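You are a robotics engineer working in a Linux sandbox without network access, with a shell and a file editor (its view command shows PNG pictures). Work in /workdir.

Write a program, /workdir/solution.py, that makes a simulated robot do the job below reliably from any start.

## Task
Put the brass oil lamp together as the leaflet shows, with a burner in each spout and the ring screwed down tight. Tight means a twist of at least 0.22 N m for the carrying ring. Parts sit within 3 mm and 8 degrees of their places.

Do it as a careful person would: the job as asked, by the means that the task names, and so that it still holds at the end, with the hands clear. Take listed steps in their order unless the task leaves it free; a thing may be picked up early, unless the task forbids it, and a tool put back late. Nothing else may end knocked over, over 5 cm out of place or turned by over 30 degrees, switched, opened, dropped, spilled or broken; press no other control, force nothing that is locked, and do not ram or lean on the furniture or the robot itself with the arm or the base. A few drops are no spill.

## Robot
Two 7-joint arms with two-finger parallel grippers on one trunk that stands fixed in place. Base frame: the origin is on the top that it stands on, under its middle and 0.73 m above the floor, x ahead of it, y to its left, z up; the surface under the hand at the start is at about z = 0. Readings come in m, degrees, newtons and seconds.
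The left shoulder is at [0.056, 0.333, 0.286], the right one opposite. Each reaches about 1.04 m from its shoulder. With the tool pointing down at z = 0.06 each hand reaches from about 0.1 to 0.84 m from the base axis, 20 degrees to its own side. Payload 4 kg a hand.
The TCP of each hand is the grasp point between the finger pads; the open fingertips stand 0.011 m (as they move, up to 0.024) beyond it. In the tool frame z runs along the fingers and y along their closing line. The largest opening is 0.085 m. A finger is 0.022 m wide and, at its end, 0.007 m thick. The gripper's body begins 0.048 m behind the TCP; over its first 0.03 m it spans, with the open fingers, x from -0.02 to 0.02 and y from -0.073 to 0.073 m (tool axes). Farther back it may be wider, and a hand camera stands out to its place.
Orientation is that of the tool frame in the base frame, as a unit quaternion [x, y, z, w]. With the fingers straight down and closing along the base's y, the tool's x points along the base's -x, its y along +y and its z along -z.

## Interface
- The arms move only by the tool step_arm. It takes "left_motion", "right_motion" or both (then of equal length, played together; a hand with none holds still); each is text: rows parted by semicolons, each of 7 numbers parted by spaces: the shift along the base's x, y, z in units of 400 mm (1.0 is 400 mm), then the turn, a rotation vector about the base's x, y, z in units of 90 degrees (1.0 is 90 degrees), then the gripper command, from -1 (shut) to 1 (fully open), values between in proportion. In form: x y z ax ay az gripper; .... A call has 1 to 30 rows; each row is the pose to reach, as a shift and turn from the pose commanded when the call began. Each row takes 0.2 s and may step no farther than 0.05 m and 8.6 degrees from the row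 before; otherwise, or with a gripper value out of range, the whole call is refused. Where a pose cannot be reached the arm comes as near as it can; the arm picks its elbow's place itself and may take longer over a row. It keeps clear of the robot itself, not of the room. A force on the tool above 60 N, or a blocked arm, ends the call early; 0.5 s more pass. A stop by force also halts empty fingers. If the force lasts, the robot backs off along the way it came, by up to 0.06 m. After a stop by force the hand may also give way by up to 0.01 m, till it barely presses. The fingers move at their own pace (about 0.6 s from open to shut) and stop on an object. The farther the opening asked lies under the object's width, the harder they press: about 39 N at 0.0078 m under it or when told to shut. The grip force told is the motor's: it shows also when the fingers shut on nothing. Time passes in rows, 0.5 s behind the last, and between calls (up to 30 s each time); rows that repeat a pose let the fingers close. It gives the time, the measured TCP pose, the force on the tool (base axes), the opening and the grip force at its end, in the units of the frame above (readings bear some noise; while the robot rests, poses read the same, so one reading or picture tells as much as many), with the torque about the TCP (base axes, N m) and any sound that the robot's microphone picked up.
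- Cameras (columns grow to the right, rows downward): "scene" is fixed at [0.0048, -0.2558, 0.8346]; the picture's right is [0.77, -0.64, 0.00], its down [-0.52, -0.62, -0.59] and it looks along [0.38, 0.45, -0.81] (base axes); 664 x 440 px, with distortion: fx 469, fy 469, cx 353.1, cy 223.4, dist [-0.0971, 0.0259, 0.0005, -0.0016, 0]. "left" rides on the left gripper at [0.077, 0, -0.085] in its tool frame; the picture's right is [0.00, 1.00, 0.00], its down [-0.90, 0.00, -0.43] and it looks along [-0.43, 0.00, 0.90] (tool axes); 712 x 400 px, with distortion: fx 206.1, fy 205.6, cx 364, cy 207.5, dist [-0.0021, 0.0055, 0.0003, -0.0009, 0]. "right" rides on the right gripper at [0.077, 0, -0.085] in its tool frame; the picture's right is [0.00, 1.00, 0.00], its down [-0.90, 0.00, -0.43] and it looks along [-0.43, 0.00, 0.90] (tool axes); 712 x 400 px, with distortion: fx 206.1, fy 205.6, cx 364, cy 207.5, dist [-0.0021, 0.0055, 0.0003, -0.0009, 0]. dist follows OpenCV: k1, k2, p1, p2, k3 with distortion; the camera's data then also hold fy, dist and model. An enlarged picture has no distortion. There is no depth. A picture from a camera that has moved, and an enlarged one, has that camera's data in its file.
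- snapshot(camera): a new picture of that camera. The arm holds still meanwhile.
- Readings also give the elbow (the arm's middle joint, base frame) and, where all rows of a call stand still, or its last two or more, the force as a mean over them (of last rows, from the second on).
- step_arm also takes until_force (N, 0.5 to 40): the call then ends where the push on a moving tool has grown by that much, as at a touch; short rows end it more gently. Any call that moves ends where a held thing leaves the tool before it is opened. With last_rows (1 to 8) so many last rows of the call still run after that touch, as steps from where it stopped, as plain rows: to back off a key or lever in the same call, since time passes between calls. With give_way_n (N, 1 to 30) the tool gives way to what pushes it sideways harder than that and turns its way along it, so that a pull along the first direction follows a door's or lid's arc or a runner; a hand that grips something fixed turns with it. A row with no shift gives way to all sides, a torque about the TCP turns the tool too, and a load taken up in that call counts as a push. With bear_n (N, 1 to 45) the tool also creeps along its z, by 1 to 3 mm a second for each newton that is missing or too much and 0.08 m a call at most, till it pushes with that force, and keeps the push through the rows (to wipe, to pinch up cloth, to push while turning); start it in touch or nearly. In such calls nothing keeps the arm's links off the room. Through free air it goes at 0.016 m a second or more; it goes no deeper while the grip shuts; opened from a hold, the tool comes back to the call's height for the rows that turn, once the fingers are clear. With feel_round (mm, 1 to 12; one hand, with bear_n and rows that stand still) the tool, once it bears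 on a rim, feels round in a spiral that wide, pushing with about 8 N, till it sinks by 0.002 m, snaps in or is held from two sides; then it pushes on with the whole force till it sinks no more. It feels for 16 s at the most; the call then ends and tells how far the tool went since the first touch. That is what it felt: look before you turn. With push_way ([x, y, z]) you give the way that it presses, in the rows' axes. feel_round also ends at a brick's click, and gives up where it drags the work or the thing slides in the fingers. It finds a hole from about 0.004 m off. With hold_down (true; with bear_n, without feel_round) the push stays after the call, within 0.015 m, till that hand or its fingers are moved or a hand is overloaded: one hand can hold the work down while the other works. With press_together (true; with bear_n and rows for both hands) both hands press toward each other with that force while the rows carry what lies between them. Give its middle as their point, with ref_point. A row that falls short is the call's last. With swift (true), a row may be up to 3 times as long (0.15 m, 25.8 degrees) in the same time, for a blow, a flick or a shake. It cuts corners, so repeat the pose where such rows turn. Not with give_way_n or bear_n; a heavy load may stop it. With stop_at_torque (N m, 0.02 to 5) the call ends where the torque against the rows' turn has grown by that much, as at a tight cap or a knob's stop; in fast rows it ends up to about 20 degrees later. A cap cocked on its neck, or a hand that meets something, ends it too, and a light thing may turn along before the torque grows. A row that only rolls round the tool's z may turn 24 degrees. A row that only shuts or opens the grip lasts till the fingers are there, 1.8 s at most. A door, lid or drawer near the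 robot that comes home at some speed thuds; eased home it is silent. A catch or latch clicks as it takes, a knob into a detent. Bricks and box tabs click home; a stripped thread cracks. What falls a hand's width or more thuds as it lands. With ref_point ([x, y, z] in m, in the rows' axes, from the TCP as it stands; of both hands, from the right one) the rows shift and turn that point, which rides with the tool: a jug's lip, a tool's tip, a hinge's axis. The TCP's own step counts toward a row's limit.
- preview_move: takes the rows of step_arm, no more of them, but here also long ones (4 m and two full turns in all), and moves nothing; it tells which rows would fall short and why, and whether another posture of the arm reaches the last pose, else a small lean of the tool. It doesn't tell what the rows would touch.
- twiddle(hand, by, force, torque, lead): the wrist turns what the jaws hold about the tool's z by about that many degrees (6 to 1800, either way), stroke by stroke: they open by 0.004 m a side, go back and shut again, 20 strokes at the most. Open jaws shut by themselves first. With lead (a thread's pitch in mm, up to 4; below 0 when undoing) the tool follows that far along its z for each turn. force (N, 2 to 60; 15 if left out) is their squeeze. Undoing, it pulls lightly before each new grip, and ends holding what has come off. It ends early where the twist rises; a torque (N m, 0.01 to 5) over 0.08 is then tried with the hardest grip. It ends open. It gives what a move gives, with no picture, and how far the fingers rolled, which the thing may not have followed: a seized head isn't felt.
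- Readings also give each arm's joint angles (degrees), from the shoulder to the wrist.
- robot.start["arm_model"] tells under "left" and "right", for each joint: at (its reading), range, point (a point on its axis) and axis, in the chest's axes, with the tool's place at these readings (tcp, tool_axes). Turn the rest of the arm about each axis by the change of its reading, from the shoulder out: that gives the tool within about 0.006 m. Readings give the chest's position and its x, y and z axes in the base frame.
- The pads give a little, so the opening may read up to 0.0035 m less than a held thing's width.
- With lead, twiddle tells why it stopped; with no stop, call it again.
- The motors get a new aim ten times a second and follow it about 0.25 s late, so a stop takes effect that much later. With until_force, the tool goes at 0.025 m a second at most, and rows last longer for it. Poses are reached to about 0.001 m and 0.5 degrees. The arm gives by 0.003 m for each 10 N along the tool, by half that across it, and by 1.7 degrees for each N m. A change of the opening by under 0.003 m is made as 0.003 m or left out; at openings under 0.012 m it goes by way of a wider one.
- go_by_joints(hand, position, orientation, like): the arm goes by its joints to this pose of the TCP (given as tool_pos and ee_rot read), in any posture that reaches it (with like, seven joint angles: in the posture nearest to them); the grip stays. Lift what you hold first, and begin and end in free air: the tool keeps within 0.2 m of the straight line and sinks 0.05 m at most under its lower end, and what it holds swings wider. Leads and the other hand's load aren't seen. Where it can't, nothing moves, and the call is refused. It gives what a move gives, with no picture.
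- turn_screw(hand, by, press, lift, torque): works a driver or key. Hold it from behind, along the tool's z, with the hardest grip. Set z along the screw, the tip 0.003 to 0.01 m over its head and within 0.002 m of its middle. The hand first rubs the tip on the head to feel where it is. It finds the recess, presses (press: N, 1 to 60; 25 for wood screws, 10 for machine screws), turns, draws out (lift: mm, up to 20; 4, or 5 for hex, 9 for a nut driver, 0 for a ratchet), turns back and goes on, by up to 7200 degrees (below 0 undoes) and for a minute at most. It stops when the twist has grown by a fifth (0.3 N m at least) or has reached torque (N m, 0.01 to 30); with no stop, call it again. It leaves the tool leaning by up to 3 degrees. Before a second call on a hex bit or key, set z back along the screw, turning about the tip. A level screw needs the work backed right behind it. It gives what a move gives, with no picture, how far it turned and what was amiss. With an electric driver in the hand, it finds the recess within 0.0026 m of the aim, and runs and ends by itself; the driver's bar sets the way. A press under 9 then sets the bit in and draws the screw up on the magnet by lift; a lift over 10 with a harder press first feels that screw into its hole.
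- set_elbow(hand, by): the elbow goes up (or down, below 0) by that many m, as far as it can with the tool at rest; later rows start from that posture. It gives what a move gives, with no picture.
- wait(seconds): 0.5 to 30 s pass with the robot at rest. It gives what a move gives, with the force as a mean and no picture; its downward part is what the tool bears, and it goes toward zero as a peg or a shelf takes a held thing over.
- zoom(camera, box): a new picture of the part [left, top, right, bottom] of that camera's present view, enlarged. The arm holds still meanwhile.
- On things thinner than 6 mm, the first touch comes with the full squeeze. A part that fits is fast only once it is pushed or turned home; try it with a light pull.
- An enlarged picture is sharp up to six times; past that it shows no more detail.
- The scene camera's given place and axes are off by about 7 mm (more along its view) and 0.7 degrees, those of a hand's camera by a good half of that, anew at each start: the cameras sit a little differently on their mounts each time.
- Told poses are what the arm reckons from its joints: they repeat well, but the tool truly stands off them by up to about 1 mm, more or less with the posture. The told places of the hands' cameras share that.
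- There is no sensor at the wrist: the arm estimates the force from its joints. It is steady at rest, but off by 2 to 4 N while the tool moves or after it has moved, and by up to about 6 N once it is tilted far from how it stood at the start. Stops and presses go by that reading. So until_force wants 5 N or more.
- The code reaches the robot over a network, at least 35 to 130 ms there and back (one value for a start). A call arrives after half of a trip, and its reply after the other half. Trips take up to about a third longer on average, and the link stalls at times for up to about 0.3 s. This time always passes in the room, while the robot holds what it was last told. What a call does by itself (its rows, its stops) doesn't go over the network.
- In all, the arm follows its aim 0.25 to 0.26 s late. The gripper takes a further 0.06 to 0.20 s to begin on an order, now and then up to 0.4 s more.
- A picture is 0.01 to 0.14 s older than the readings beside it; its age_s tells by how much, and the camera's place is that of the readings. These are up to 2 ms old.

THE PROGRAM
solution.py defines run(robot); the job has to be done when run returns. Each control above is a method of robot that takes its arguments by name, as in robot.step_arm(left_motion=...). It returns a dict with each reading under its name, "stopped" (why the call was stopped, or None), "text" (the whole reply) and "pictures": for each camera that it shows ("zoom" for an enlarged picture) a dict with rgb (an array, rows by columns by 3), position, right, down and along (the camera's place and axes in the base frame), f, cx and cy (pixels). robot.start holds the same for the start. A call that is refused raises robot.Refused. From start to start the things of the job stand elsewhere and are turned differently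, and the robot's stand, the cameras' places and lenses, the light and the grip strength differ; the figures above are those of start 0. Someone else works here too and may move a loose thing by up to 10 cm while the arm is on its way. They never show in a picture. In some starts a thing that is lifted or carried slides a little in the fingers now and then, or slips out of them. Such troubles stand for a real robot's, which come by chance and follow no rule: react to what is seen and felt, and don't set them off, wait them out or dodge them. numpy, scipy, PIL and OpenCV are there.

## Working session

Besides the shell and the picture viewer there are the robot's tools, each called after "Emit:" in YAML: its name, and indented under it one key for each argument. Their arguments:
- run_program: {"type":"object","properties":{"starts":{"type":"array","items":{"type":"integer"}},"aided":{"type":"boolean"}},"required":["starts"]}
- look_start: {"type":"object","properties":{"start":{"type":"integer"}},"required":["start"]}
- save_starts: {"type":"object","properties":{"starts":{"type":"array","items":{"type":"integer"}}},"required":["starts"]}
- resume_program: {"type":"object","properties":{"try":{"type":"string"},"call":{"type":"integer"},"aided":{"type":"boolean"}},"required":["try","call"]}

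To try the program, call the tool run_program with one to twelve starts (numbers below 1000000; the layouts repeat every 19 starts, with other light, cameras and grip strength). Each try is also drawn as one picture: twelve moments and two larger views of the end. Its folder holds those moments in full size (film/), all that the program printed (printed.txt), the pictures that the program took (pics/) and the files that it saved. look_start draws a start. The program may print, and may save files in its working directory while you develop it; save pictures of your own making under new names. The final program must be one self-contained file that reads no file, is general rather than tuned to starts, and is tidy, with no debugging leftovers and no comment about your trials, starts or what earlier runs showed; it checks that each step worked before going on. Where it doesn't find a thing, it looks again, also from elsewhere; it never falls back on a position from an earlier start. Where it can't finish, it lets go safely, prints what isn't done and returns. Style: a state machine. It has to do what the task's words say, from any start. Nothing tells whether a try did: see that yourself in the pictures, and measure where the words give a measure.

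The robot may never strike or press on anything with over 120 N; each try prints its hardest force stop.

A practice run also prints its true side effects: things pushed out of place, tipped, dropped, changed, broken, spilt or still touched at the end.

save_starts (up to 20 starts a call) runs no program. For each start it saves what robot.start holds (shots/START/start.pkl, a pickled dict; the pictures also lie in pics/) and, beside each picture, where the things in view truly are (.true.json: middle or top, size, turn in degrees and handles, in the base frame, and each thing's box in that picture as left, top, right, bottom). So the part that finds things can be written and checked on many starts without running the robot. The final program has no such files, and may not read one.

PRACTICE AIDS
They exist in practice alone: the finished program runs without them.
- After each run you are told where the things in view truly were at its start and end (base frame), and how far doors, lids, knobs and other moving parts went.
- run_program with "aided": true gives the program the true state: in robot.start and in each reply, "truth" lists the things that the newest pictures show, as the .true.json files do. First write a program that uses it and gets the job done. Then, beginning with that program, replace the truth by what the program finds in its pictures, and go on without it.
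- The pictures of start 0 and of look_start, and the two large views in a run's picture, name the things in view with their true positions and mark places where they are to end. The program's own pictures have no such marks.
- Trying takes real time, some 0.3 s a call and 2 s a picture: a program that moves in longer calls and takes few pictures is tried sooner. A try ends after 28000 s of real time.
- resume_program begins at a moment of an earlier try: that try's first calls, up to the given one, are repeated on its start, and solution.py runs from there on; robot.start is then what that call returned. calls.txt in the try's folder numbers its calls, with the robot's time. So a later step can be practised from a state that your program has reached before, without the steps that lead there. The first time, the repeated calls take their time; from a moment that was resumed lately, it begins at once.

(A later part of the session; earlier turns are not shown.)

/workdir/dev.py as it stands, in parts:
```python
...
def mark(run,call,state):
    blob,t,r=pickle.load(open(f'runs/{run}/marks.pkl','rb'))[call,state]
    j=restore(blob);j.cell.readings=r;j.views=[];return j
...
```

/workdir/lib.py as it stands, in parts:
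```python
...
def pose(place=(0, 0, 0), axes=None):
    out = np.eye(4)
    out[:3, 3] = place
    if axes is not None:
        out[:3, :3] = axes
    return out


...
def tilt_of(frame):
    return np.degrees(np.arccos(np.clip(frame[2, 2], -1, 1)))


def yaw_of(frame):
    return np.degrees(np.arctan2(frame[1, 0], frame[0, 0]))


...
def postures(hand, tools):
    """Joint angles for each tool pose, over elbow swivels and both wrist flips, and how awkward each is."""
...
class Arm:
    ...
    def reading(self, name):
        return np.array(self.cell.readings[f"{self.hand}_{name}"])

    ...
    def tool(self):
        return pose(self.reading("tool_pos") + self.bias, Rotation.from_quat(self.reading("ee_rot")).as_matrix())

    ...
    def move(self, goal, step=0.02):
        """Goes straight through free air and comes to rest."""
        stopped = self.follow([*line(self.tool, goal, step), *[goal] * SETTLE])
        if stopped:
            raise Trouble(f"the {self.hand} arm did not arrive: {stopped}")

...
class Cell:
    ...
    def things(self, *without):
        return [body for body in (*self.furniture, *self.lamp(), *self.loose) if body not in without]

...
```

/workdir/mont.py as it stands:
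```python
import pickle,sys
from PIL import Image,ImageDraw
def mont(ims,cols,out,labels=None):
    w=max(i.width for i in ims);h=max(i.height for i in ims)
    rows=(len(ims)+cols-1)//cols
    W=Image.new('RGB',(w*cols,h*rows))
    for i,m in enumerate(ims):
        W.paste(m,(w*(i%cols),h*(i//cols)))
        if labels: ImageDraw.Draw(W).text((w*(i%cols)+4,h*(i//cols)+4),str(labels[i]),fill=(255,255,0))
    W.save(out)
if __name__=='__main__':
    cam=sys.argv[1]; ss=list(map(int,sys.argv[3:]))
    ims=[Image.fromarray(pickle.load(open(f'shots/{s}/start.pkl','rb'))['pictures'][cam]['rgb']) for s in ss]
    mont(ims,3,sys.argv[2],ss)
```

```bash
cd /workdir && grep -n -E "TROUBLE|== PICK" runs/033_start12/log.txt runs/033_start2/log.txt | grep -B1 TROUBLE | cut -c1-150; cat > /tmp/d1.py <<'E'
from dev import *
import sys
run,call=sys.argv[1],int(sys.argv[2])
j=mark(run,call,'PICK');cell=j.cell
for b in cell.things(): print(b.model.name,b.middle*1e3,round(tilt_of(b.pose)),round(yaw_of(b.pose)))
arm=cell.arms[j.move.hand]
for a in cell.arms.values(): print(a.hand,a.tool[:3,3],a.reading('joint angles'))
T=j.part.pose@j.move.grip
print('grip',T, 'cost',j.move.cost)
for d in (0,0.07):
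    G=T@pose((0,0,-d));q,s=postures(arm.hand,G[None]);print(d,s.min(),q[0,s.argmin()])
E
python3 /tmp/d1.py 033_start12 540
```

```text
runs/033_start12/log.txt:308: 645.9  924 388 == PICK
runs/033_start12/log.txt:310: 680.2  943 390 TROUBLE no free route for the left arm
runs/033_start12/log.txt:369: 728.5 1019 426 == PICK
runs/033_start12/log.txt:371: 762.0 1038 428 TROUBLE no free route for the left arm
runs/033_start12/log.txt:430: 815.7 1145 464 == PICK
runs/033_start12/log.txt:432: 849.7 1164 466 TROUBLE no free route for the left arm
runs/033_start12/log.txt:491: 902.6 1267 502 == PICK
runs/033_start12/log.txt:493: 936.5 1286 504 TROUBLE no free route for the left arm
runs/033_start12/log.txt:552: 991.7 1403 540 == PICK
runs/033_start12/log.txt:554:1025.7 1423 542 TROUBLE no free route for the left arm
runs/033_start12/log.txt:613:1077.7 1533 578 == PICK
runs/033_start12/log.txt:615:1111.7 1553 580 TROUBLE no free route for the left arm
--
runs/033_start2/log.txt:89: 213.2  295 116 == PICK
runs/033_start2/log.txt:91: 244.2  315 119 TROUBLE no free route for the left arm
runs/033_start2/log.txt:127: 299.5  415 159 == PICK
runs/033_start2/log.txt:129: 332.7  436 162 TROUBLE no free route for the left arm
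runs/033_start2/log.txt:164: 381.2  524 202 == PICK
runs/033_start2/log.txt:166: 413.1  543 205 TROUBLE no free route for the left arm
runs/033_start2/log.txt:203: 468.9  633 245 == PICK
runs/033_start2/log.txt:218: 541.4  695 265 TROUBLE the burner had to be put down
leaflet [608.27 100.28 135.97] 0 0
burner board [ 385.98 -109.85   12.74] 0 0
pegged board [385.94 310.73  11.93] 0 0
foot [398.02 125.67 112.57] 0 -93
font [398.23 125.83 124.77] 0 112
burner [373.06 186.95 142.18] 0 112
burner [336.76 100.54 142.18] 0 -158
burner [422.63  64.69 142.27] 0 -68
burner [459.66 150.79 142.08] 0 22
dome [397.58 125.91 167.38] 0 0
shade holder [397.55 125.49 210.95] 0 -67
ring [ 305.87 -247.25    9.1 ] 98 -40
left [0.3  0.62 0.38] [-6.9 10.5 53.7 85.4 -8.  88.2 15.6]
right [ 0.31 -0.32  0.12] [ -5.6  28.1  -8.8 117.    3.4  60.2  -5.2]
grip [[-0.59 -0.77  0.26  0.3 ]
 [-0.7   0.64  0.31 -0.26]
 [-0.41 -0.   -0.91  0.03]
 [ 0.    0.    0.    1.  ]] cost 12.396981525702138
0 0.1731753971856489 [77.17 73.48  0.01 34.06 19.06 87.54 49.5 ]
0.07 3.6767028932258414 [ 78.98  75.18   0.01  18.25  18.95 101.47  52.41]
```

```bash
cd /workdir && sed -n 200,220p runs/033_start2/log.txt | sed 's/  */ /g' | cut -c1-190; for n in 7 3 11; do echo "#### $n"; grep -B14 -E "TROUBLE" runs/033_start$n/log.txt | grep -v -E "  grip " | sed 's/np.float64//g; s/  */ /g' | cut -c1-170 ; done
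```

```text
 468.9 631 245 grip burner 16 cost 5.1 left gap [4.11 2.8 ] [-85. 1. 4. 5. 232. 240.] cover 0.78
 468.9 633 245 grip burner 16 cost 9.1 right gap [2.71 2.62] [-128. 1. 4. 7. 232. 72.] cover 0.47
 468.9 633 245 plan burner False right 9.1 [203. 0. 8.16] 90
 468.9 633 245 == PICK
 494.5 649 247 jump right [-27.8 3.3 -46.8 83.9 2.3 93.8 131. ] [-12.85 0.14 -2.7 97.56 143.28 -91.45 -76.4 ]
 512.5 662 251 travel right 1 9 2.2 [-15. 35. -6. 131. 122. -40. -24.] miss 7 None
 512.5 663 252 refit burner 0.88 0.93 [ 0.45 -0.18 -0.24] 4.2 deg
 514.6 665 254 refit burner 0.91 0.93 [-0.01 -0.04 -0.02] 11.4 deg
 518.1 668 256 at grip [0.02 0.77 0.1 ] mm [-0.16 -0.09 0.24] deg [-0.1 -2.4 -1.4]
 519.6 670 257 shut 0.0152 26.0 [ 0.1 -2.6 -1. ] [-0. 0.87 -0.04] mm [-0.16 -0.09 0.24] deg
 522.0 673 259 in hand burner 0.98 [ 0.45 -0.24 0.15] mm [-0.1 0.57 0.13] deg 0.0152
 522.0 673 259 == AIM
 522.0 673 259 seat cost 3.3 [203. 0. 8.16]
 526.6 679 260 jump right [ -9.3 -2.5 -3.3 100. 142.9 -88.8 -80.1] [ 21.1 7.63 -54.14 80.66 6.2 94.82 165.32]
 526.6 679 261 == SET_DOWN
 526.6 680 261 seat cost 1.5 [ 383. -480. 8.32]
 532.4 686 262 travel right 20 0 0.1 [-40. 44. 11. 108. 142. -63. -20.] miss 1 None
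 537.6 692 263 stopped: touch [ 385.1 -466.96 28.68] [ 0.1 -1.7 -0.4] 0.0152
 541.4 695 265 TROUBLE the burner had to be put down
 541.4 695 265 == RECOVER
 546.5 698 267 == SURVEY
#### 7
 284.8 377 166 jump right [ 29.7 10.1 83. 130.5 -10.1 79.8 -175. ] [ 64.67 -0.32 1.16 100.66 -142.18 -98.06 64.57]
 284.8 377 166 seat cost 3.6 [ 384.98 -106.81 124.61]
 287.1 379 168 jump right [ 29.7 10.1 83. 130.5 -10.1 79.8 -175. ] [ 23. 15.04 -0.03 69.86 -13.01 100.46 111.57]
 287.1 380 168 seat cost 3.9 [ 298.33 -143.36 124.61]
 289.3 383 170 jump right [ 29.7 10.1 83. 130.5 -10.1 79.8 -175. ] [ 70.19 11.71 34.7 76.24 -0.57 106.7 -154.05]
 289.3 383 170 seat cost 4.2 [ 334.88 -230.02 124.61]
 291.6 386 172 jump right [ 29.7 10.1 83. 130.5 -10.1 79.8 -175. ] [ -42.07 16.86 -28.63 92.88 143.81 -106.97 -53.93]
 291.6 386 172 seat cost 4.2 [ 334.88 -230.02 124.61]
 293.9 389 174 jump right [ 29.7 10.1 83. 130.5 -10.1 79.8 -175. ] [ -51.32 13.87 -34.44 97.38 141.7 -103.19 -56.15]
 293.9 390 174 == SET_DOWN
 293.9 390 174 seat cost 2.2 [ 359.97 -560. 0. ]
 296.6 394 176 jump right [ 29.7 10.1 83. 130.5 -10.1 79.8 -175. ] [ -8.26 11.33 35.32 75.04 -6.55 95.64 -118.2 ]
 300.6 399 177 travel right 13 0 8.5 [ 9. 68. 45. 80. -3. 84. -130.] miss 4 None
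 305.7 405 178 stopped: touch [ 372.88 -555.36 36.72] [-2.9 1. 3.1] 0.0152
 309.5 409 180 TROUBLE the burner had to be put down
--
 807.7 1077 488 stopped: touch [ 362.08 -168.46 235.42] [-1.1 -0.5 0.7] 0.0248
 807.7 1077 488 lower 14.0 -> 20.2 [0.8 0.2] [-1.1 -0.5 0.7] [-0.23 -0.09 -0.04]
 813.3 1089 492 stopped: touch [ 360.48 -168.36 235.22] [ 3.1 -0.1 0.8] 0.0248
 813.3 1089 492 lower 14.0 -> 20.0 [-0.67 0.34] [ 3.1 -0.1 0.8] [-0.18 -0.16 0.04]
 819.1 1101 496 stopped: touch [ 362.38 -168.96 235.32] [-2.5 2.2 2.2] 0.0248
 819.1 1102 496 lower 14.0 -> 20.1 [ 0.94 -0.21] [-2.5 2.2 2.2] [-0.07 -0.19 0.09]
 824.8 1114 500 stopped: touch [ 361.68 -167.66 235.62] [-2.3 -0.9 1.4] 0.0248
 824.8 1114 500 lower 14.0 -> 20.4 [0.52 0.98] [-2.3 -0.9 1.4] [-0.23 -0.26 0.09]
 830.4 1126 504 stopped: touch [ 360.88 -169.26 235.32] [1.8 4.1 0.7] 0.0248
 830.4 1126 504 lower 14.0 -> 20.1 [-0.28 -0.62] [1.8 4.1 0.7] [-0.03 -0.21 0.03]
 836.0 1138 508 stopped: touch [ 362.68 -168.16 235.22] [-4. -0.5 0.4] 0.0248
 836.0 1138 508 lower 14.0 -> 20.0 [1.22 0.48] [-4. -0.5 0.4] [-0.03 -0.07 0.02]
 841.9 1152 512 stopped: touch [ 360.98 -167.56 235.22] [ 2.5 -0.5 -0.2] 0.0248
 841.9 1152 512 lower 14.0 -> 20.0 [-0.09 1.24] [ 2.5 -0.5 -0.2] [-0.05 -0.23 0.09]
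 848.8 1167 516 TROUBLE the shade holder stuck above its seat
#### 3
 466.4 597 255 inspect dome [(0.83)] [452.44 447.46 16.89] 106.0
 466.4 597 255 == PLAN
 466.4 599 255 plan dome True left 1.7 [337.16 122.35 146.1 ] 0
 466.4 599 255 == PICK
 474.9 604 257 travel left 20 0 0.4 [-54. 55. -24. 81. -8. 74. -43.] miss 1 None
 474.9 605 258 refit dome 0.91 0.85 [ 0.3 -0.04 -0.08] 1.5 deg
 476.9 607 260 refit dome 0.88 0.87 [ 0.1 -0.05 -0.07] 3.0 deg
 480.4 610 262 at grip [-0.25 -0.24 0.02] mm [ 0.06 -0.26 -0.13] deg [-0.3 -1.8 0.4]
 481.8 612 263 shut 0.022 41.8 [-0.6 -1.6 -0.3] [-0.42 0.18 0.03] mm [ 0.16 0.17 -0.18] deg
 484.2 616 265 in hand dome 0.99 [ 0.18 -0.33 0.21] mm [-0.04 0.03 -0.1 ] deg 0.022
 484.2 616 265 == AIM
 484.2 616 265 seat cost 2.3 [337.16 122.35 146.1 ]
 487.2 621 266 stopped: stopped in row 11 (left hand): the held thing left the tool; the commanded pose is now the measured one [455.06 464.95 318.84] [ 1. -1.1 -0.2] 0.0
 487.2 621 266 TROUBLE a part slipped out of the left hand
--
 694.6 907 397 plan ring False right 4.9 [ 420. -300. 0.] 0
 694.6 907 397 == PICK
 700.1 910 399 jump right [-38.8 -14.7 -35.2 95.1 -8.4 96.9 3.5] [51.23 -1.24 0.26 87.86 7.95 98.77 51.39]
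 708.7 916 403 travel right 1 9 0.1 [ 59. 38. -12. 115. 32. 64. 7.] miss 1 None
 708.7 917 404 refit ring 0.90 0.92 [-0.12 0.07 -0.38] 0.2 deg
 710.8 919 406 refit ring 0.73 0.87 [-0.01 -0.04 -0.09] 0.1 deg
 714.3 922 408 at grip [ 0.37 -0.61 0.17] mm [0.12 0. 0.33] deg [ 2. -0.4 1.8]
 716.2 923 409 shut 0.0441 41.5 [ 1.9 -0.6 1.9] [ 0.38 -0.59 0.03] mm [0.12 0. 0.33] deg
 718.5 928 411 slip? 0.45 0.63 shown 0.5
 718.5 928 411 in hand ring 0.45 [0.04 0.19 0.2 ] mm [ 0.04 1.8 -0.13] deg 0.0441
 718.5 928 411 == SET_DOWN
 718.5 928 411 seat cost 0.2 [ 389.27 -300. 9.25]
 725.5 936 414 travel right 10 5 0.0 [ 38. 41. -4. 112. 38. 59. 18.] miss 1 None
 731.7 942 415 stopped: touch [ 387.95 -251.87 27.96] [ 1.4 -0.4 3.4] 0.0441
 735.4 944 417 TROUBLE the ring had to be put down
--
 786.4 993 450 travel left 20 0 0.1 [-7. 11. 55. 85. -9. 89. 16.] miss 1 None
 789.7 995 451 travel right 10 0 0.0 [23. 35. 10. 99. 2. 70. 16.] miss 1 None
 792.8 997 453 travel right 8 0 0.1 [ 5. 32. 21. 112. -19. 65. -2.] miss 1 None
 792.8 998 454 inspect ring [(0.96)] [ 389.36 -270.1 9.04] 97.8
 792.8 998 454 == PLAN
 792.8 999 454 plan ring False right 3.5 [ 420. -300. 0.] 0
 792.8 999 454 == PICK
 801.7 1005 458 travel right 18 4 0.0 [ 43. 44. -3. 106. 33. 65. 23.] miss 1 None
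 801.7 1006 459 refit ring 0.95 0.95 [ 0.28 0.03 -0.05] 0.1 deg
 804.0 1009 461 refit ring 0.94 0.95 [-0.04 -0.04 -0.05] 0.0 deg
 807.9 1011 463 at grip [-0.7 0.02 0. ] mm [-0.06 -0.09 0.09] deg [ 1.2 -1.2 2.4]
 809.5 1013 464 shut 0.0441 41.4 [ 1.4 -1.4 2.6] [-0.62 0.03 -0.06] mm [-0.06 -0.09 0.09] deg
 811.6 1015 465 stopped: stopped in row 9 (right hand): the held thing left the tool; the commanded pose is now the measured one [ 389.05 -253.97 62.16] [ 1.2 -1.3 -1.1] 
 811.6 1015 465 TROUBLE a part slipped out of the right hand
#### 11
 447.1 594 267 == RELEASE
 451.0 599 270 refit font 0.91 0.91 [ 0.19 -0.01 -0.01] 0.2 deg
 451.0 599 270 lamp [ 0.19 -0.01 -0.01] 0.1 deg
 451.0 599 270 seated burner 0.91 [0.3 0.05 0.06] 0.0 deg
 451.0 599 270 == CHOOSE
 456.6 604 273 travel left 5 4 0.1 [ 8. 33. 18. 97. -12. 52. -136.] miss 2 None
 460.9 608 277 travel left 7 4 0.1 [ 29. 44. 12. 84. 8. 72. -143.] miss 1 None
 460.9 609 278 inspect dome [(0.93)] [450.46 318.4 37.07] 0.2
 460.9 609 278 == PLAN
 460.9 611 278 plan dome True left 0.0 [404.23 142.47 147.26] 0
 460.9 611 278 == PICK
 470.9 620 282 travel left 19 5 0.0 [ -3. 25. -6. 112. 4. 43. -19.] miss 1 None
 470.9 621 283 lost dome 0.0
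 470.9 621 283 TROUBLE the dome is not where it was
```

```bash
cd /workdir && awk '$1>225 && $1<290' runs/033_start7/log.txt | grep -v -E "  grip " | sed 's/np.float64//g; s/  */ /g' | cut -c1-190; grep -E "go_by" runs/033_start7/calls.txt | head -12 | cut -c1-330; ls runs/033_start7
```

```text
 230.7 309 132 doubt burner 1.00
 230.7 310 133 doubt burner 1.00
 234.0 312 134 travel right 1 9 4.7 [-35. 33. -27. 132. 9. 42. 152.] miss 1 None
 248.8 326 139 travel right 54 6 5.6 [ -26. 31. 21. 134. -6. 41. -159.] miss 3 None
 248.8 327 140 inspect burner [(0.48), (0.86)] [ 135.2 -363.32 16.57] 0.2
 248.8 327 140 == PLAN
 248.8 329 140 plan burner True right 3.5 [ 421.53 -193.47 124.61] 0
 248.8 329 140 == PICK
 255.1 334 142 travel right 5 0 3.8 [ -31. 53. 27. 117. -19. 74. -161.] miss 7 None
 255.1 335 143 refit burner 0.84 0.86 [-0.24 0.04 0.1 ] 0.2 deg
 257.1 338 145 refit burner 0.79 0.86 [-0.1 0.04 -0.05] 1.4 deg
 260.6 340 147 at grip [ 0.14 -0.36 -0.02] mm [-0.33 0.24 0.18] deg [ 2.8 0.8 -1.3]
 262.0 343 148 shut 0.0152 21.8 [ 2.9 0.8 -1.3] [ 0.09 -0.42 -0.09] mm [-0.26 0.05 0.15] deg
 264.4 347 150 in hand burner 1.00 [-0.02 0.31 0.13] mm [-0. -0.26 -0. ] deg 0.0152
 264.4 347 150 == AIM
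 264.4 347 150 seat cost 1.2 [ 421.53 -193.47 124.61]
 268.7 354 152 jump right [ 29.7 10.1 83. 130.5 -10.1 79.8 -175. ] [ 22.92 10.92 -0.03 73.54 0.01 95.54 -111.58]
 268.7 354 152 seat cost 1.3 [ 384.98 -106.81 124.61]
 271.0 357 154 jump right [ 29.7 10.1 83. 130.5 -10.1 79.8 -175. ] [ 72.49 18.27 -0.03 88.73 49.12 100.64 -119.14]
 271.0 357 154 seat cost 1.6 [ 384.98 -106.81 124.61]
 273.3 360 156 jump right [ 29.7 10.1 83. 130.5 -10.1 79.8 -175. ] [ 36.63 12.08 -0.03 72.07 0.01 95.85 -110.29]
 273.3 360 156 seat cost 1.8 [ 298.33 -143.36 124.61]
 275.6 363 158 jump right [ 29.7 10.1 83. 130.5 -10.1 79.8 -175. ] [ 42.04 -0.24 1.39 86.09 0.01 94.14 -121.78]
 275.6 364 158 seat cost 2.0 [ 298.33 -143.36 124.61]
 277.9 367 160 jump right [ 29.7 10.1 83. 130.5 -10.1 79.8 -175. ] [ 53.02 3.29 -0.11 84.12 12.33 99.31 -117.97]
 277.9 367 160 seat cost 3.0 [ 421.53 -193.47 124.61]
 280.2 370 162 jump right [ 29.7 10.1 83. 130.5 -10.1 79.8 -175. ] [ -17.52 16.95 -0.03 90.61 131.06 -100.43 -60.3 ]
 280.2 370 162 seat cost 3.1 [ 421.53 -193.47 124.61]
 282.5 374 164 jump right [ 29.7 10.1 83. 130.5 -10.1 79.8 -175. ] [ -25.26 25.8 -19.68 78.76 140.15 -105.52 -61.82]
 282.5 374 164 seat cost 3.5 [ 334.88 -230.02 124.61]
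 284.8 377 166 jump right [ 29.7 10.1 83. 130.5 -10.1 79.8 -175. ] [ 64.67 -0.32 1.16 100.66 -142.18 -98.06 64.57]
 284.8 377 166 seat cost 3.6 [ 384.98 -106.81 124.61]
 287.1 379 168 jump right [ 29.7 10.1 83. 130.5 -10.1 79.8 -175. ] [ 23. 15.04 -0.03 69.86 -13.01 100.46 111.57]
 287.1 380 168 seat cost 3.9 [ 298.33 -143.36 124.61]
 289.3 383 170 jump right [ 29.7 10.1 83. 130.5 -10.1 79.8 -175. ] [ 70.19 11.71 34.7 76.24 -0.57 106.7 -154.05]
 289.3 383 170 seat cost 4.2 [ 334.88 -230.02 124.61]
64 117.6 s go_by_joints
129 229.9 s go_by_joints
257 443.3 s go_by_joints
605 1021.6 s go_by_joints
636 1075.8 s go_by_joints
calls.txt
film
film.png
log.txt
marks.pkl
pics
printed.txt
solution.py
views.pkl
```

```bash
cd /workdir && awk '$1>650 && $1<960' runs/033_start7/log.txt | grep -v -E "  grip |stopped: touch" | sed 's/np.float64//g; s/  */ /g' | cut -c1-150
```

```text
 651.3 813 387 lower 54.0 -> 54.5 [-0.11 0.16] [0.3 0.7 1.1] [-0.08 -0.2 -0.08]
 654.4 817 388 lower 4.0 -> 3.8 [-0.11 0.06] [-0.2 1.6 1.1] [ 0.12 -0.33 0.12]
 656.5 821 389 lower -5.0 -> -0.8 [-0.21 -0.14] [0.1 0.9 1.9] [-0.09 -0.18 -0.13]
 656.5 821 389 == RELEASE
 660.2 825 392 seated dome 0.90 [-0.24 0.23 -0.2 ] 0.3 deg
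 660.2 825 392 == CHOOSE
 668.0 831 394 travel left 29 0 0.0 [-47. 8. 4. 84. -1. 88. 7.] miss 2 None
 672.7 835 397 travel right 8 5 0.3 [-16. 40. -25. 82. 12. 87. -11.] miss 2 None
 678.0 840 401 travel right 6 2 0.1 [-39. 38. -16. 82. 8. 86. -8.] miss 1 None
 678.0 841 402 inspect shade holder [(0.88)] [ 428.73 -433.26 38.97] 0.6
 678.0 841 402 == PLAN
 678.0 842 402 plan shade holder True right 0.5 [ 359.05 -169.18 186.4 ] 0
 678.0 842 402 == PICK
 683.5 846 404 travel right 4 0 0.0 [-29. 27. -16. 113. 10. 41. -35.] miss 3 None
 683.5 847 405 refit shade holder 0.71 0.83 [0.24 0.21 0.21] 0.1 deg
 685.5 849 407 refit shade holder 0.79 0.82 [0.05 0.04 0.19] 0.1 deg
 689.1 852 409 at grip [0.29 0.12 0.42] mm [-0.05 -0.02 0.26] deg [-0.6 2. 0.7]
 690.5 853 410 shut 0.0248 21.8 [-0.6 1.7 0.8] [0.43 0.13 0.32] mm [ 0.06 -0.06 0.26] deg
 692.9 859 412 slip? 0.78 0.78 shown 0.1
 692.9 859 412 in hand shade holder 0.78 [-0.31 0.04 -0.35] mm [ 0.03 -0.24 -0.23] deg 0.0248
 692.9 859 412 == AIM
 692.9 859 412 seat cost 0.4 [ 359.05 -169.18 186.4 ]
 700.6 868 413 travel right 18 0 0.1 [ -5. 10. -38. 104. 6. 69. -57.] miss 1 None
 710.0 882 419 refit foot 0.90 0.90 [ 1.76 0.5 -0.11] 0.2 deg
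 710.0 882 419 lamp [ 1.64 0.58 -0.11] 0.0 deg
 710.0 883 420 in hand shade holder 0.80 [-0.08 0.04 -0.1 ] mm [-0.08 0.02 0.01] deg 0.0248
 710.0 883 420 == INSERT
 716.1 889 423 lower 24.0 -> 23.7 [-0.36 0.02] [1.2 1.1 0.3] [-0.1 -0.05 -0.06]
 721.9 898 427 lower 14.0 -> 20.5 [ 0.11 -0.14] [ 0.6 1.5 -1.5] [-0.14 -0.11 -0.12]
 727.5 909 431 lower 14.0 -> 20.8 [0.27 0.05] [-1.7 1.8 -0.6] [-0.26 -0.31 -0.09]
 730.4 916 433 lower 14.0 -> 20.4 [0.33 0.22] [ 0.2 2. -1.1] [-0.18 -0.22 -0.16]
 733.2 922 435 lower 14.0 -> 20.8 [ 0.33 -0.48] [-0.1 1.1 -0.1] [ 0.03 -0.31 0.01]
 736.1 928 437 lower 14.0 -> 20.7 [0.41 0.15] [-0.3 0.3 0.4] [ 0.09 -0.23 0.09]
 741.5 937 441 lower 14.0 -> 20.6 [0.41 0.36] [0.4 0.9 2.4] [-0.03 -0.24 0.14]
 747.1 949 445 lower 14.0 -> 20.8 [ 0.78 -0.47] [-3. 4.1 1.7] [-0.41 -0.27 0.06]
 752.9 963 449 lower 14.0 -> 20.8 [-0.02 0.51] [-1.8 0.3 1.7] [-0.43 -0.25 0. ]
 758.5 975 453 lower 14.0 -> 20.6 [-0.1 -1. ] [-0.1 0.9 0.8] [ 0.08 -0.07 0.07]
 764.1 986 457 lower 14.0 -> 20.7 [0.98 0.11] [-5.5 -0.5 0.7] [ 0.04 -0.39 0.03]
 769.5 998 461 lower 14.0 -> 20.5 [-0.63 0.81] [0.8 0.1 0.4] [-0.02 -0.14 0.05]
 775.1 1009 465 lower 14.0 -> 20.5 [ 0.87 -0.17] [-1.3 1.5 1.5] [ 0.13 -0.23 0.08]
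 780.8 1021 469 lower 14.0 -> 20.3 [0.69 0.43] [-2.5 -3. 0.3] [ 0.18 -0.19 -0.02]
 785.1 1030 472 lower 14.0 -> 20.2 [-0.88 -0.42] [0.5 1.6 1.2] [ 0.15 -0.22 -0.07]
 790.7 1042 476 lower 14.0 -> 20.4 [ 0.86 -0.33] [-3.1 3. 0.8] [-0.16 -0.04 -0.08]
 796.4 1055 480 lower 14.0 -> 20.3 [0.41 0.86] [ 2.1 -0.3 -1. ] [-0.19 -0.06 0.06]
 802.1 1066 484 lower 14.0 -> 20.1 [ 0.44 -0.8 ] [0.2 1.4 0.3] [-0.03 -0.07 -0.08]
 807.7 1077 488 lower 14.0 -> 20.2 [0.8 0.2] [-1.1 -0.5 0.7] [-0.23 -0.09 -0.04]
 813.3 1089 492 lower 14.0 -> 20.0 [-0.67 0.34] [ 3.1 -0.1 0.8] [-0.18 -0.16 0.04]
 819.1 1102 496 lower 14.0 -> 20.1 [ 0.94 -0.21] [-2.5 2.2 2.2] [-0.07 -0.19 0.09]
 824.8 1114 500 lower 14.0 -> 20.4 [0.52 0.98] [-2.3 -0.9 1.4] [-0.23 -0.26 0.09]
 830.4 1126 504 lower 14.0 -> 20.1 [-0.28 -0.62] [1.8 4.1 0.7] [-0.03 -0.21 0.03]
 836.0 1138 508 lower 14.0 -> 20.0 [1.22 0.48] [-4. -0.5 0.4] [-0.03 -0.07 0.02]
 841.9 1152 512 lower 14.0 -> 20.0 [-0.09 1.24] [ 2.5 -0.5 -0.2] [-0.05 -0.23 0.09]
 848.8 1167 516 TROUBLE the shade holder stuck above its seat
 848.8 1167 516 == RECOVER
 850.8 1170 517 == SURVEY
 853.5 1173 518 travel right 7 0 0.1 [-18. -2. -16. 88. -0. 94. 2.] miss 1 None
 856.7 1178 523 travel right 7 0 0.1 [ 1. 8. -31. 78. 4. 94. -31.] miss 2 None
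 862.7 1188 528 travel right 20 0 0.0 [-45. 8. 7. 84. -1. 88. 6.] miss 4 None
 866.4 1192 530 travel left 7 0 0.1 [-21. -2. -19. 88. -1. 94. 2.] miss 2 None
 869.0 1197 535 travel left 4 0 0.1 [ -1. 8. -34. 78. 4. 94. -32.] miss 2 None
 874.0 1207 540 travel left 9 0 0.9 [ 33. 52. -18. 30. -10. 93. -105.] miss 8 None
 877.0 1210 542 travel left 6 0 0.0 [ 43. 9. -19. 101. -12. 49. -145.] miss 3 None
 889.0 1223 545 travel left 50 0 0.9 [ 72. 39. -46. 83. 66. 96. 55.] miss 1 None
 889.0 1224 546 refit foot 0.95 0.96 [-0.01 -0.03 -1.45] 0.1 deg
 889.0 1224 546 lamp [-0.01 -0.03 -1.45] 0.0 deg
 889.0 1225 546 on lamp? font 0.95 0.99 [ 360.95 -169.01 99.47] -21
 889.0 1225 546 on lamp? burner 0.85 0.91 [ 422.8 -192.78 122.93] -21
 889.0 1225 546 on lamp? burner 0.73 0.89 [ 384.94 -106.82 123.33] 69
 889.0 1225 546 on lamp? burner 0.81 0.86 [ 298.82 -145. 123.13] 159
 889.0 1225 546 on lamp? burner 0.92 0.91 [ 336.61 -230.8 123.12] -111
 889.0 1225 546 on lamp? dome 0.92 0.98 [ 360.36 -168.44 145.23] 0
 889.0 1230 546 on lamp? shade holder 0.18 0.13 [ 361.91 -167.82 183.92] 26
 889.0 1230 546 == AIM
 903.9 1244 548 travel left 33 0 0.0 [-32. 8. 23. 84. -3. 88. 10.] miss 1 None
 903.9 1244 548 seat cost 0.8 [ 360.68 -168.63 184.85]
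 909.3 1250 549 travel right 20 0 0.1 [ 0. 10. -33. 104. 6. 68. 33.] miss 2 None
 918.0 1263 555 refit foot 0.78 0.86 [1.03 0.3 0.89] 0.3 deg
 918.0 1263 555 lamp [1.27 0.07 0.89] 0.0 deg
 918.0 1264 556 in hand shade holder 0.80 [-0.36 0.43 -0.31] mm [-0.07 0.58 -0.01] deg 0.0248
 918.0 1264 556 == INSERT
 925.5 1271 560 lower 24.0 -> 24.0 [-0.19 -0.6 ] [ 1. 1.7 -0.1] [-0.1 -0.24 -0.15]
 929.7 1278 563 lower 14.0 -> 20.8 [0.07 0.22] [0.5 2.1 1.3] [-0.26 -0.21 0. ]
 932.7 1283 565 lower 14.0 -> 20.8 [-0.03 0.22] [ 0.1 2.4 -0.1] [-0.27 -0.19 -0.09]
 938.3 1294 569 lower 14.0 -> 20.8 [-0.46 0.63] [-0.2 0.6 0.9] [-0.16 -0.27 -0.06]
 942.6 1303 572 lower 14.0 -> 20.9 [0.06 0.08] [-1.3 1.7 1.3] [-0.19 -0.08 -0.12]
 947.0 1313 575 lower 14.0 -> 20.6 [0.3 0.17] [-1.7 -1.2 2. ] [-0.08 -0.03 0. ]
 952.8 1324 579 lower 14.0 -> 20.8 [-0.42 0.55] [-0.7 1.4 1.2] [-0.02 -0.13 -0.04]
 958.5 1335 583 lower 14.0 -> 20.7 [ 0.5 -0.03] [-2.4 1.6 -0.3] [-0.1 -0.1 -0.13]
```

```bash
cd /workdir && awk '$1>1130' runs/033_start10/log.txt | grep -v -E "  grip |stopped: touch|travel|== SCREW" | sed 's/np.float64//g; s/  */ /g' | cut -c1-150 | awk '/lower/{c++; if(c%4) next} /turned/{d++; if(d%3) next} {print}' | head -120
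```

```text
1132.9 1615 656 refit foot 0.92 0.88 [-0.15 -1.56 0.06] 0.1 deg
1132.9 1615 656 lamp [-0.3 -1.66 0.06] 0.0 deg
1132.9 1617 657 slip? 0.78 0.92 shown 2.8
1132.9 1617 657 in hand ring 0.78 [0.44 0.07 0.3 ] mm [-0.02 0.92 0.04] deg 0.0079
1132.9 1617 657 == INSERT
1156.8 1680 671 lower -2.0 -> 11.7 [ 0.36 -0.05] [ 2.7 -0.3 1.5] [0.16 0.65 0.04]
1177.6 1735 684 lower -2.0 -> 11.6 [0.04 1.21] [ 1.7 -1.1 0.7] [0.14 0.43 0.05]
1201.9 1803 699 lower -2.0 -> 11.8 [ 0.37 -0.26] [0.4 2.1 1.2] [0.17 0.48 0.11]
1227.2 1875 715 lower -2.0 -> 11.5 [0.24 1.21] [ 4. -2.4 0.6] [-0.08 0.37 -0.08]
1251.9 1947 731 lower -2.0 -> 11.8 [ 0.86 -0.5 ] [-1.2 1.2 0.9] [0.35 0.2 0.09]
1277.2 2022 747 lower -2.0 -> 11.6 [-0.17 0.95] [ 4.1 -2.1 0. ] [0.05 0.02 0.12]
1283.7 2039 751 TROUBLE the ring stuck above its seat
1283.7 2039 751 == RECOVER
1285.3 2041 752 == SURVEY
1329.6 2113 781 refit foot 0.94 0.89 [ 1.22 1.45 -0.72] 0.2 deg
1329.6 2113 781 lamp [ 1.22 1.45 -0.72] 0.0 deg
1329.6 2113 781 on lamp? font 0.94 0.97 [405.29 -82.21 100.3 ] -84
1329.6 2113 781 on lamp? burner 0.81 0.82 [ 412.2 -147.86 123.98] -84
1329.6 2113 781 on lamp? burner 0.78 0.86 [470.84 -74.89 123.99] 6
1329.6 2114 781 on lamp? burner 0.73 0.86 [397.92 -16.25 123.92] 96
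1329.6 2114 781 on lamp? burner 0.89 0.91 [339.79 -89.37 123.94] -174
1329.6 2114 781 on lamp? dome 0.84 0.94 [405.56 -81.65 145.8 ] 0
1329.6 2114 781 on lamp? shade holder 0.87 0.85 [405.31 -81.96 185.66] 6
1329.6 2120 781 on lamp? ring 0.20 0.10 [405.21 -80.1 209.96] 63
1329.6 2120 781 == AIM
1345.7 2137 783 seat cost 1.3 [405.15 -81.39 209.78]
1364.1 2163 791 refit foot 0.94 0.91 [-1.15 -1.23 0.39] 0.1 deg
1364.1 2163 791 lamp [-1.26 -1.18 0.39] 0.0 deg
1364.1 2164 792 slip? 0.72 0.94 shown 5.8
1364.1 2164 792 in hand ring 0.94 [ 3.06 -0.17 4.9 ] mm [-0.16 -3.22 -0.07] deg 0.0079
1364.1 2164 792 == INSERT
1385.1 2206 804 lower -2.0 -> 8.6 [ 0.53 -0.64] [1.7 1.1 1.3] [0.04 0.35 0.13]
1409.4 2273 819 lower -2.0 -> 8.0 [-0.06 1.25] [ 1.8 -0.9 1.2] [0.05 0.27 0.12]
1447.5 2365 830 turned 180 total 574 z 288.7 wrist 99 [-3.6 4.9 13.4] [0.08 0.56 0.08] 0.0079
1458.9 2385 835 stopped: stopped in row 7 (right hand): the torque grew by the amount asked; the commanded pose is now the measured one [405.34 -81.77
1458.9 2385 835 == TIGHTEN
1463.1 2396 838 turned 3 total 618 z 288.1 wrist -13 [-3.7 -4.6 21.4] [0.06 0.38 0.01] 0.0079
1466.1 2405 841 turned 3 total 627 z 288.1 wrist -6 [-2.1 -3.7 19.7] [0.15 0.46 0.03] 0.0079
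1469.1 2414 844 turned 3 total 636 z 288.0 wrist 2 [-4.8 -3. 20.1] [ 0.14 0.51 -0.11] 0.0079
1491.0 2469 851 turned 165 total 930 z 289.6 wrist 99 [-2. 5.7 13.2] [ 0.37 0.45 -0.02] 0.0079
1501.7 2488 856 stopped: stopped in row 6 (right hand): the torque grew by the amount asked; the commanded pose is now the measured one [409.24 -78.47
1501.7 2488 856 == TIGHTEN
1506.0 2502 859 turned 3 total 973 z 289.5 wrist -15 [-0.2 -3.5 21.5] [-0.41 0.39 0.18] 0.0079
1509.1 2511 862 turned 3 total 982 z 289.4 wrist -8 [ 0.4 -0.9 18.7] [-0.24 0.66 0.07] 0.0079
1512.1 2521 865 turned 3 total 991 z 289.3 wrist -0 [-2.5 -4.3 19.3] [0.03 0.56 0.04] 0.0079
1530.0 2562 872 stopped: stopped in row 10 (right hand): the torque grew by the amount asked; the commanded pose is now the measured one [407.44 -79.1
1530.0 2562 872 turned 55 total 1176 z 288.5 wrist 5 [ 1.6 -0.8 0.8] [0.18 0.29 0.06] 0.0079
1530.0 2562 872 == TIGHTEN
1535.2 2580 876 turned 3 total 1185 z 288.3 wrist 12 [-0.9 -1.8 19.1] [-0.07 0.57 0.17] 0.0079
1538.2 2590 879 turned 3 total 1194 z 288.0 wrist 19 [-1.5 -3.2 18.8] [0.21 0.46 0.07] 0.0079
1541.2 2600 882 turned 3 total 1203 z 287.9 wrist 27 [-3.4 -2.2 18.3] [0.32 0.2 0.02] 0.0079
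1556.4 2635 888 stopped: stopped in row 9 (right hand): the torque grew by the amount asked; the commanded pose is now the measured one [407.64 -79.97
1556.4 2635 888 == TIGHTEN
1559.6 2645 890 turned 3 total 1358 z 287.8 wrist 8 [-1.3 -4.1 20.4] [0.1 0.31 0.22] 0.0079
1562.6 2656 893 turned 3 total 1367 z 287.7 wrist 15 [-1.7 -3. 20.5] [-0.03 0.49 0.16] 0.0079
1565.6 2666 896 turned 3 total 1376 z 287.4 wrist 22 [-4.5 -2.1 19.9] [-0.02 0.68 0.1 ] 0.0079
1572.5 2690 899 turned 103 total 1485 z 287.9 wrist 112 [ 0.6 6.5 11.8] [0.53 0.06 0.01] 0.0079
1583.4 2707 904 stopped: stopped in row 7 (right hand): the torque grew by the amount asked; the commanded pose is now the measured one [406.84 -78.37
1583.4 2707 904 == TIGHTEN
1587.6 2718 907 turned 3 total 1530 z 287.3 wrist -0 [-0.4 -3.4 18.3] [-0.17 0.15 0.61] 0.0083
1592.2 2722 909 == CHECK
1593.7 2723 910 jump right [ -4.3 34.1 -83.3 65.9 35.5 105.7 6.6] [ 78.98 32.37 -0.02 58.1 43.33 102.96 75.99]
1599.2 2728 914 doubt font 0.66
1612.5 2739 922 doubt font 0.61
1614.2 2742 924 refit foot 0.94 0.92 [3.32 7.55 1.4 ] 0.0 deg
1614.2 2742 924 lamp [3.32 7.55 1.4 ] 0.0 deg
1614.2 2745 924 on lamp? font 0.90 1.00 [407.45 -75.08 101.55] 59
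1614.2 2745 924 on lamp? burner 0.43 0.74 [442.15 -18.31 125.56] 59
1614.2 2745 924 on lamp? burner 0.39 0.15 [350.29 -40.42 125.47] 149
1614.2 2745 924 on lamp? burner 0.96 0.91 [ 373.25 -131.44 125.18] -121
1614.2 2745 924 on lamp? burner 0.51 0.46 [ 464.49 -109.53 125.61] -31
1614.2 2746 924 on lamp? dome 0.83 1.00 [407.55 -74.48 147.37] 0
1614.2 2748 924 on lamp? shade holder 0.89 0.89 [407.76 -74.1 186.9 ] 150
1614.2 2748 924 on lamp? ring 0.96 0.99 [407.39 -74.59 211.19] 75
1614.2 2749 924 TROUBLE a burner is not on the lamp; a burner is not on the lamp; a burner is not on the lamp
1614.2 2749 924 == RECOVER
1625.7 2754 926 == SURVEY
1664.0 2791 959 refit foot 0.90 0.90 [ 1.34 1.01 -2. ] 0.0 deg
1664.0 2791 959 lamp [ 1.34 1.01 -2. ] 0.0 deg
1664.0 2792 959 on lamp? font 0.92 0.98 [408.74 -74.43 100.06] 58
1664.0 2792 959 on lamp? burner 0.23 0.08 [443.1 -17.59 123.83] 58
1664.0 2792 959 on lamp? burner 0.23 0.11 [352.05 -39.88 123.76] 148
1664.0 2792 959 on lamp? burner 0.73 0.92 [ 374.22 -130.55 123.54] -121
1664.0 2792 959 on lamp? burner 0.33 0.03 [ 465.54 -109.54 124.46] -31
1664.0 2793 959 on lamp? dome 0.85 0.92 [408.84 -73.52 145.35] -0
1664.0 2793 959 on lamp? shade holder 0.85 0.83 [408.9 -73.3 185.58] 150
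1664.0 2793 959 on lamp? ring 0.93 0.95 [408.63 -73.98 209.87] 75
1664.0 2797 959 found burner [384.66 7.36 8.34] 22
1664.0 2802 959 found burner [473.45 -42.19 5.87] 100
1664.0 2806 959 found burner [162.15 -74.02 11.52] 67
1664.0 2806 959 == CHOOSE
1690.8 2824 967 inspect burner [(0.96)] [473.3 -42.12 7.25] 90.4
1690.8 2824 967 == PLAN
1690.8 2893 967 TROUBLE no way to grip the burner
1690.8 2893 967 == RECOVER
1725.8 2912 969 == SURVEY
1759.8 2947 999 refit foot 0.98 0.98 [-0.95 -1.08 1.61] 0.2 deg
1759.8 2947 999 lamp [-0.95 -1.08 1.61] 0.0 deg
1759.8 2947 999 on lamp? font 0.97 1.00 [407.66 -75.35 101.58] 59
1759.8 2948 999 on lamp? burner 0.63 0.57 [442.37 -18.79 125.24] 59
1759.8 2948 999 on lamp? burner 0.34 0.16 [350.91 -40.49 125.51] 148
1759.8 2948 999 on lamp? burner 0.85 0.89 [ 373.58 -131.66 125.36] -122
1759.8 2948 999 on lamp? burner 0.43 0.46 [ 465.14 -110.26 125.38] -31
1759.8 2949 999 on lamp? dome 0.91 0.98 [408.09 -74.54 147.21] -0
1759.8 2949 999 on lamp? shade holder 0.95 0.99 [408.07 -74.19 186.9 ] 150
1759.8 2949 999 on lamp? ring 0.97 0.99 [407.76 -74.85 211.04] 75
1759.8 2950 999 == CHOOSE
1774.4 2962 1007 inspect burner [(0.51), 0] [161.35 -73.21 10.75] 75.2
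1786.0 2971 1012 inspect burner [(0.95)] [160.71 -72.06 9.73] 90.3
1786.0 2971 1012 == PLAN
1786.0 2973 1012 plan burner True right 4.2 [442.37 -18.63 125.59] 0
1786.0 2973 1012 == PICK
1792.8 2977 1014 jump right [ 57.3 4.8 -23.4 81.3 1.8 94.2 159.4] [70.44 3.37 -0.1 82.67 0.96 99.93 -0.34]
1804.6 2985 1017 refit burner 0.92 0.93 [-0.14 0.05 -0.13] 0.9 deg
1806.6 2987 1019 refit burner 0.89 0.92 [-0.03 0. 0.01] 7.8 deg
1810.4 2989 1021 at grip [ 0.04 -0.14 0.43] mm [ 0.3 0.18 -0.12] deg [3.4 0.3 0.2]
1811.6 2990 1022 shut 0.0152 39.4 [3.1 0.8 0.7] [ 0.21 -0.21 0.3 ] mm [ 0.3 0.18 -0.12] deg
1814.0 2994 1024 in hand burner 0.89 [-0.04 -0.37 0.03] mm [0.01 0.07 0.04] deg 0.0152
1814.0 2994 1024 == AIM
1814.0 2994 1024 seat cost 2.7 [ 464.38 -110.07 125.58]
```

```bash
cd /workdir && for n in 1 2 3 7 11 17; do echo "## $n"; grep -E "in hand ring|turned|lower -2" runs/033_start$n/log.txt | tail -28 | grep -v -E "turned [234] " | sed 's/  */ /g' | cut -d' ' -f4- | cut -c1-100 | tail -12; done
```

```text
## 1
463 in hand ring 0.97 [-0.78 0.19 -0.14] mm [-0.09 -0.04 0.01] deg 0.044
481 in hand ring 0.95 [0.17 0.01 0.15] mm [-0.28 0.16 -0.09] deg 0.008
490 in hand ring 0.91 [-0.16 -0.1 -0.04] mm [ 0.06 -0.32 0. ] deg 0.008
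492 lower -2.0 -> 6.0 [-0.23 -0.36] [-2.3 0.1 -1.2] [0.29 0.03 0.19]
493 turned 200 total 200 z 282.0 wrist 69 [-5. -1.8 11.9] [0.15 0.08 0.1 ] 0.008
498 turned 187 total 387 z 280.6 wrist 87 [ 0.6 -2.7 11.2] [ 0.19 -0.12 0.06] 0.008
503 turned 181 total 567 z 279.4 wrist 88 [-0.3 -3. 12. ] [0.16 0.23 0.1 ] 0.008
508 turned 179 total 747 z 278.0 wrist 87 [-1.3 -4.5 11.3] [0.34 0.12 0. ] 0.0075
513 turned 180 total 926 z 276.5 wrist 88 [-3.7 -3.6 10.8] [0.36 0.07 0.16] 0.0075
518 turned 179 total 1106 z 275.5 wrist 88 [-1.7 -2.3 11.3] [0.27 0.21 0.03] 0.0075
523 turned 183 total 1289 z 274.7 wrist 89 [-1.6 -3.5 10.7] [0.24 0.18 0.09] 0.0075
528 turned 162 total 1451 z 273.7 wrist 73 [ 0.4 -0.1 0.1] [ 0.24 -0.05 -0.16] 0.0075
## 2
in hand ring 0.80 [-0.66 0.15 -0.28] mm [ 0.18 -0.08 -0.12] deg 0.044
in hand ring 0.92 [ 0.18 -0.36 0.13] mm [-0.25 -0.05 -0.12] deg 0.0077
in hand ring 0.94 [-0.15 0.37 -0.01] mm [ 0.18 -0.34 0.1 ] deg 0.0077
lower -2.0 -> 5.2 [0.49 0.12] [ 0.4 -0.8 0.2] [0.12 0.03 0.01]
turned 200 total 200 z 281.8 wrist 67 [-2.5 -4. 12.1] [ 0.11 -0.01 0.04] 0.008
turned 190 total 390 z 280.0 wrist 93 [ 1.3 -3.3 11.9] [0.11 0.09 0.08] 0.008
turned 179 total 569 z 279.4 wrist 93 [-2.1 -2.3 11.1] [ 0.04 -0.12 0. ] 0.0077
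turned 183 total 752 z 278.8 wrist 95 [-2.4 -2.4 9.1] [-0.1 0.09 -0.08] 0.0077
turned 175 total 927 z 278.5 wrist 92 [ 1.9 -1.3 13.5] [0.04 0.23 0.01] 0.0077
turned 183 total 1109 z 277.1 wrist 93 [-4.2 -2.6 12.6] [ 0.29 -0.22 0.16] 0.0077
turned 182 total 1291 z 276.9 wrist 94 [-0.2 -0.7 11.9] [-0.03 -0.01 -0.07] 0.0077
turned 160 total 1452 z 276.9 wrist 79 [ 0.7 0.2 -0.3] [-0.05 0.07 -0.12] 0.008
## 3
517 in hand ring 0.95 [ 0.07 -0.27 0.03] mm [ 0.08 -0.08 0.11] deg 0.0441
537 in hand ring 0.89 [-0.15 0.33 -0.04] mm [-0.01 -0.21 0.05] deg 0.008
546 in hand ring 0.90 [-1.32 -0.12 5.27] mm [0.1 1.03 0.03] deg 0.008
548 lower -2.0 -> 5.9 [ 1.39 -0.7 ] [0.9 0.1 2.1] [0.18 0.06 0.07]
549 turned 200 total 200 z 285.6 wrist 66 [ 1. -1.1 9.6] [ 0.01 -0.27 0.08] 0.008
554 turned 200 total 399 z 284.0 wrist 100 [ 0.8 -3.3 11.3] [0.04 0.18 0.05] 0.008
559 turned 187 total 586 z 282.9 wrist 108 [-0.1 -2.2 11. ] [0.07 0.28 0.02] 0.008
turned 181 total 767 z 281.0 wrist 109 [ 0.2 -2.6 12.1] [0.41 0.06 0.12] 0.008
turned 180 total 947 z 279.8 wrist 109 [ 0.5 -2.5 12.8] [0.03 0.18 0.18] 0.008
turned 180 total 1127 z 279.2 wrist 109 [-1.1 -2. 10.7] [ 0.05 -0.05 0.11] 0.008
turned 179 total 1306 z 278.6 wrist 110 [ 1.4 -2.5 12.3] [0.05 0.15 0.04] 0.008
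turned 147 total 1453 z 278.5 wrist 78 [ 1.5 -0.3 1. ] [ 0.36 0.11 -0.15] 0.008
## 7
turned 194 total 549 z 280.5 wrist 76 [0.1 2. 0.9] [-0.05 -0.16 -0.1 ] 0.0081
turned 170 total 746 z 279.3 wrist 89 [ 0.7 -2.7 12.4] [ 0.22 -0.4 0.07] 0.0081
turned 177 total 923 z 278.9 wrist 86 [ 1.5 -0.3 11.8] [ 0.1 0.01 -0.02] 0.0081
turned 182 total 1106 z 277.8 wrist 87 [ 3.4 -2.5 11.6] [-0.08 -0.05 0.06] 0.0081
turned 146 total 1252 z 276.4 wrist 58 [ 2.1 0.2 -0.4] [ 0.2 0.01 -0.01] 0.0081
turned 171 total 1449 z 275.5 wrist 74 [0.3 1.7 0.5] [-0.09 -0.43 -0.03] 0.0081
## 11
431 in hand ring 0.95 [ 0.38 0.39 -0.35] mm [-0.31 -0. 0.2 ] deg 0.0208
453 in hand ring 0.92 [0.14 0.22 0.13] mm [ 0.11 -0.14 0.01] deg 0.008
464 in hand ring 0.94 [ 0.05 -0.25 0.1 ] mm [-0.02 0.05 -0.03] deg 0.008
468 lower -2.0 -> 5.3 [-0.07 -0.89] [-0.8 -0.3 1.5] [-0.05 -0.05 -0.18]
469 turned 200 total 200 z 281.8 wrist 74 [-2.8 -3.4 10.6] [-0.03 0.06 0. ] 0.008
474 turned 199 total 400 z 280.1 wrist 97 [-1.5 -2.8 11.8] [-0.16 -0.16 -0.12] 0.008
479 turned 194 total 593 z 278.5 wrist 113 [-0.4 -2.7 10.7] [ 0.08 0. -0.1 ] 0.008
484 turned 183 total 776 z 277.2 wrist 114 [-1.1 -2.9 12.1] [ 0.1 0.06 -0.14] 0.0076
489 turned 178 total 954 z 276.4 wrist 115 [-0.7 -3.2 11.8] [-0.03 -0.18 -0.12] 0.008
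494 turned 181 total 1135 z 275.0 wrist 114 [-1.6 -1.2 11.1] [-0.16 0. -0.12] 0.0076
499 turned 178 total 1313 z 274.6 wrist 114 [ 1.4 0.4 11. ] [-0.07 0.1 -0.21] 0.008
504 turned 118 total 1431 z 273.3 wrist 57 [0.7 0.9 1. ] [ 0. 0.1 -0.19] 0.0076
## 17
430 in hand ring 0.96 [-0.16 -0.11 0.01] mm [0.1 0.16 0.05] deg 0.044
450 in hand ring 0.93 [0.03 0.29 0.11] mm [-0.1 -0.19 0.01] deg 0.0079
461 in hand ring 0.88 [-0.19 -0.47 -0.08] mm [ 0.08 0.05 -0.02] deg 0.0079
465 lower -2.0 -> 6.3 [-0.27 0.54] [-0.5 1.3 1.2] [-0.26 -0.07 0.32]
466 turned 200 total 200 z 282.0 wrist 74 [-3.4 0.2 9.7] [-0.03 0.03 0.16] 0.0079
471 turned 189 total 388 z 281.1 wrist 96 [-0.7 0.5 12.3] [-0.18 -0.07 0.14] 0.0079
476 turned 179 total 567 z 280.1 wrist 96 [-1. 1. 11.6] [-0.23 0.07 0.17] 0.0079
481 turned 183 total 750 z 278.7 wrist 97 [-3.3 -1.4 14.4] [-0.47 -0.08 0.16] 0.0079
486 turned 179 total 929 z 277.4 wrist 98 [-2.3 -0.6 12.3] [-0.41 0. 0.2 ] 0.0079
491 turned 178 total 1107 z 276.0 wrist 96 [-0.3 -0.4 12.9] [0.04 0. 0.2 ] 0.0077
496 turned 181 total 1287 z 275.0 wrist 97 [-1.9 0.6 11.3] [ 0.1 -0.14 0.24] 0.0077
turned 157 total 1444 z 274.2 wrist 78 [ 0.7 2.3 -0.2] [-0.36 -0.03 0.01] 0.0079
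```

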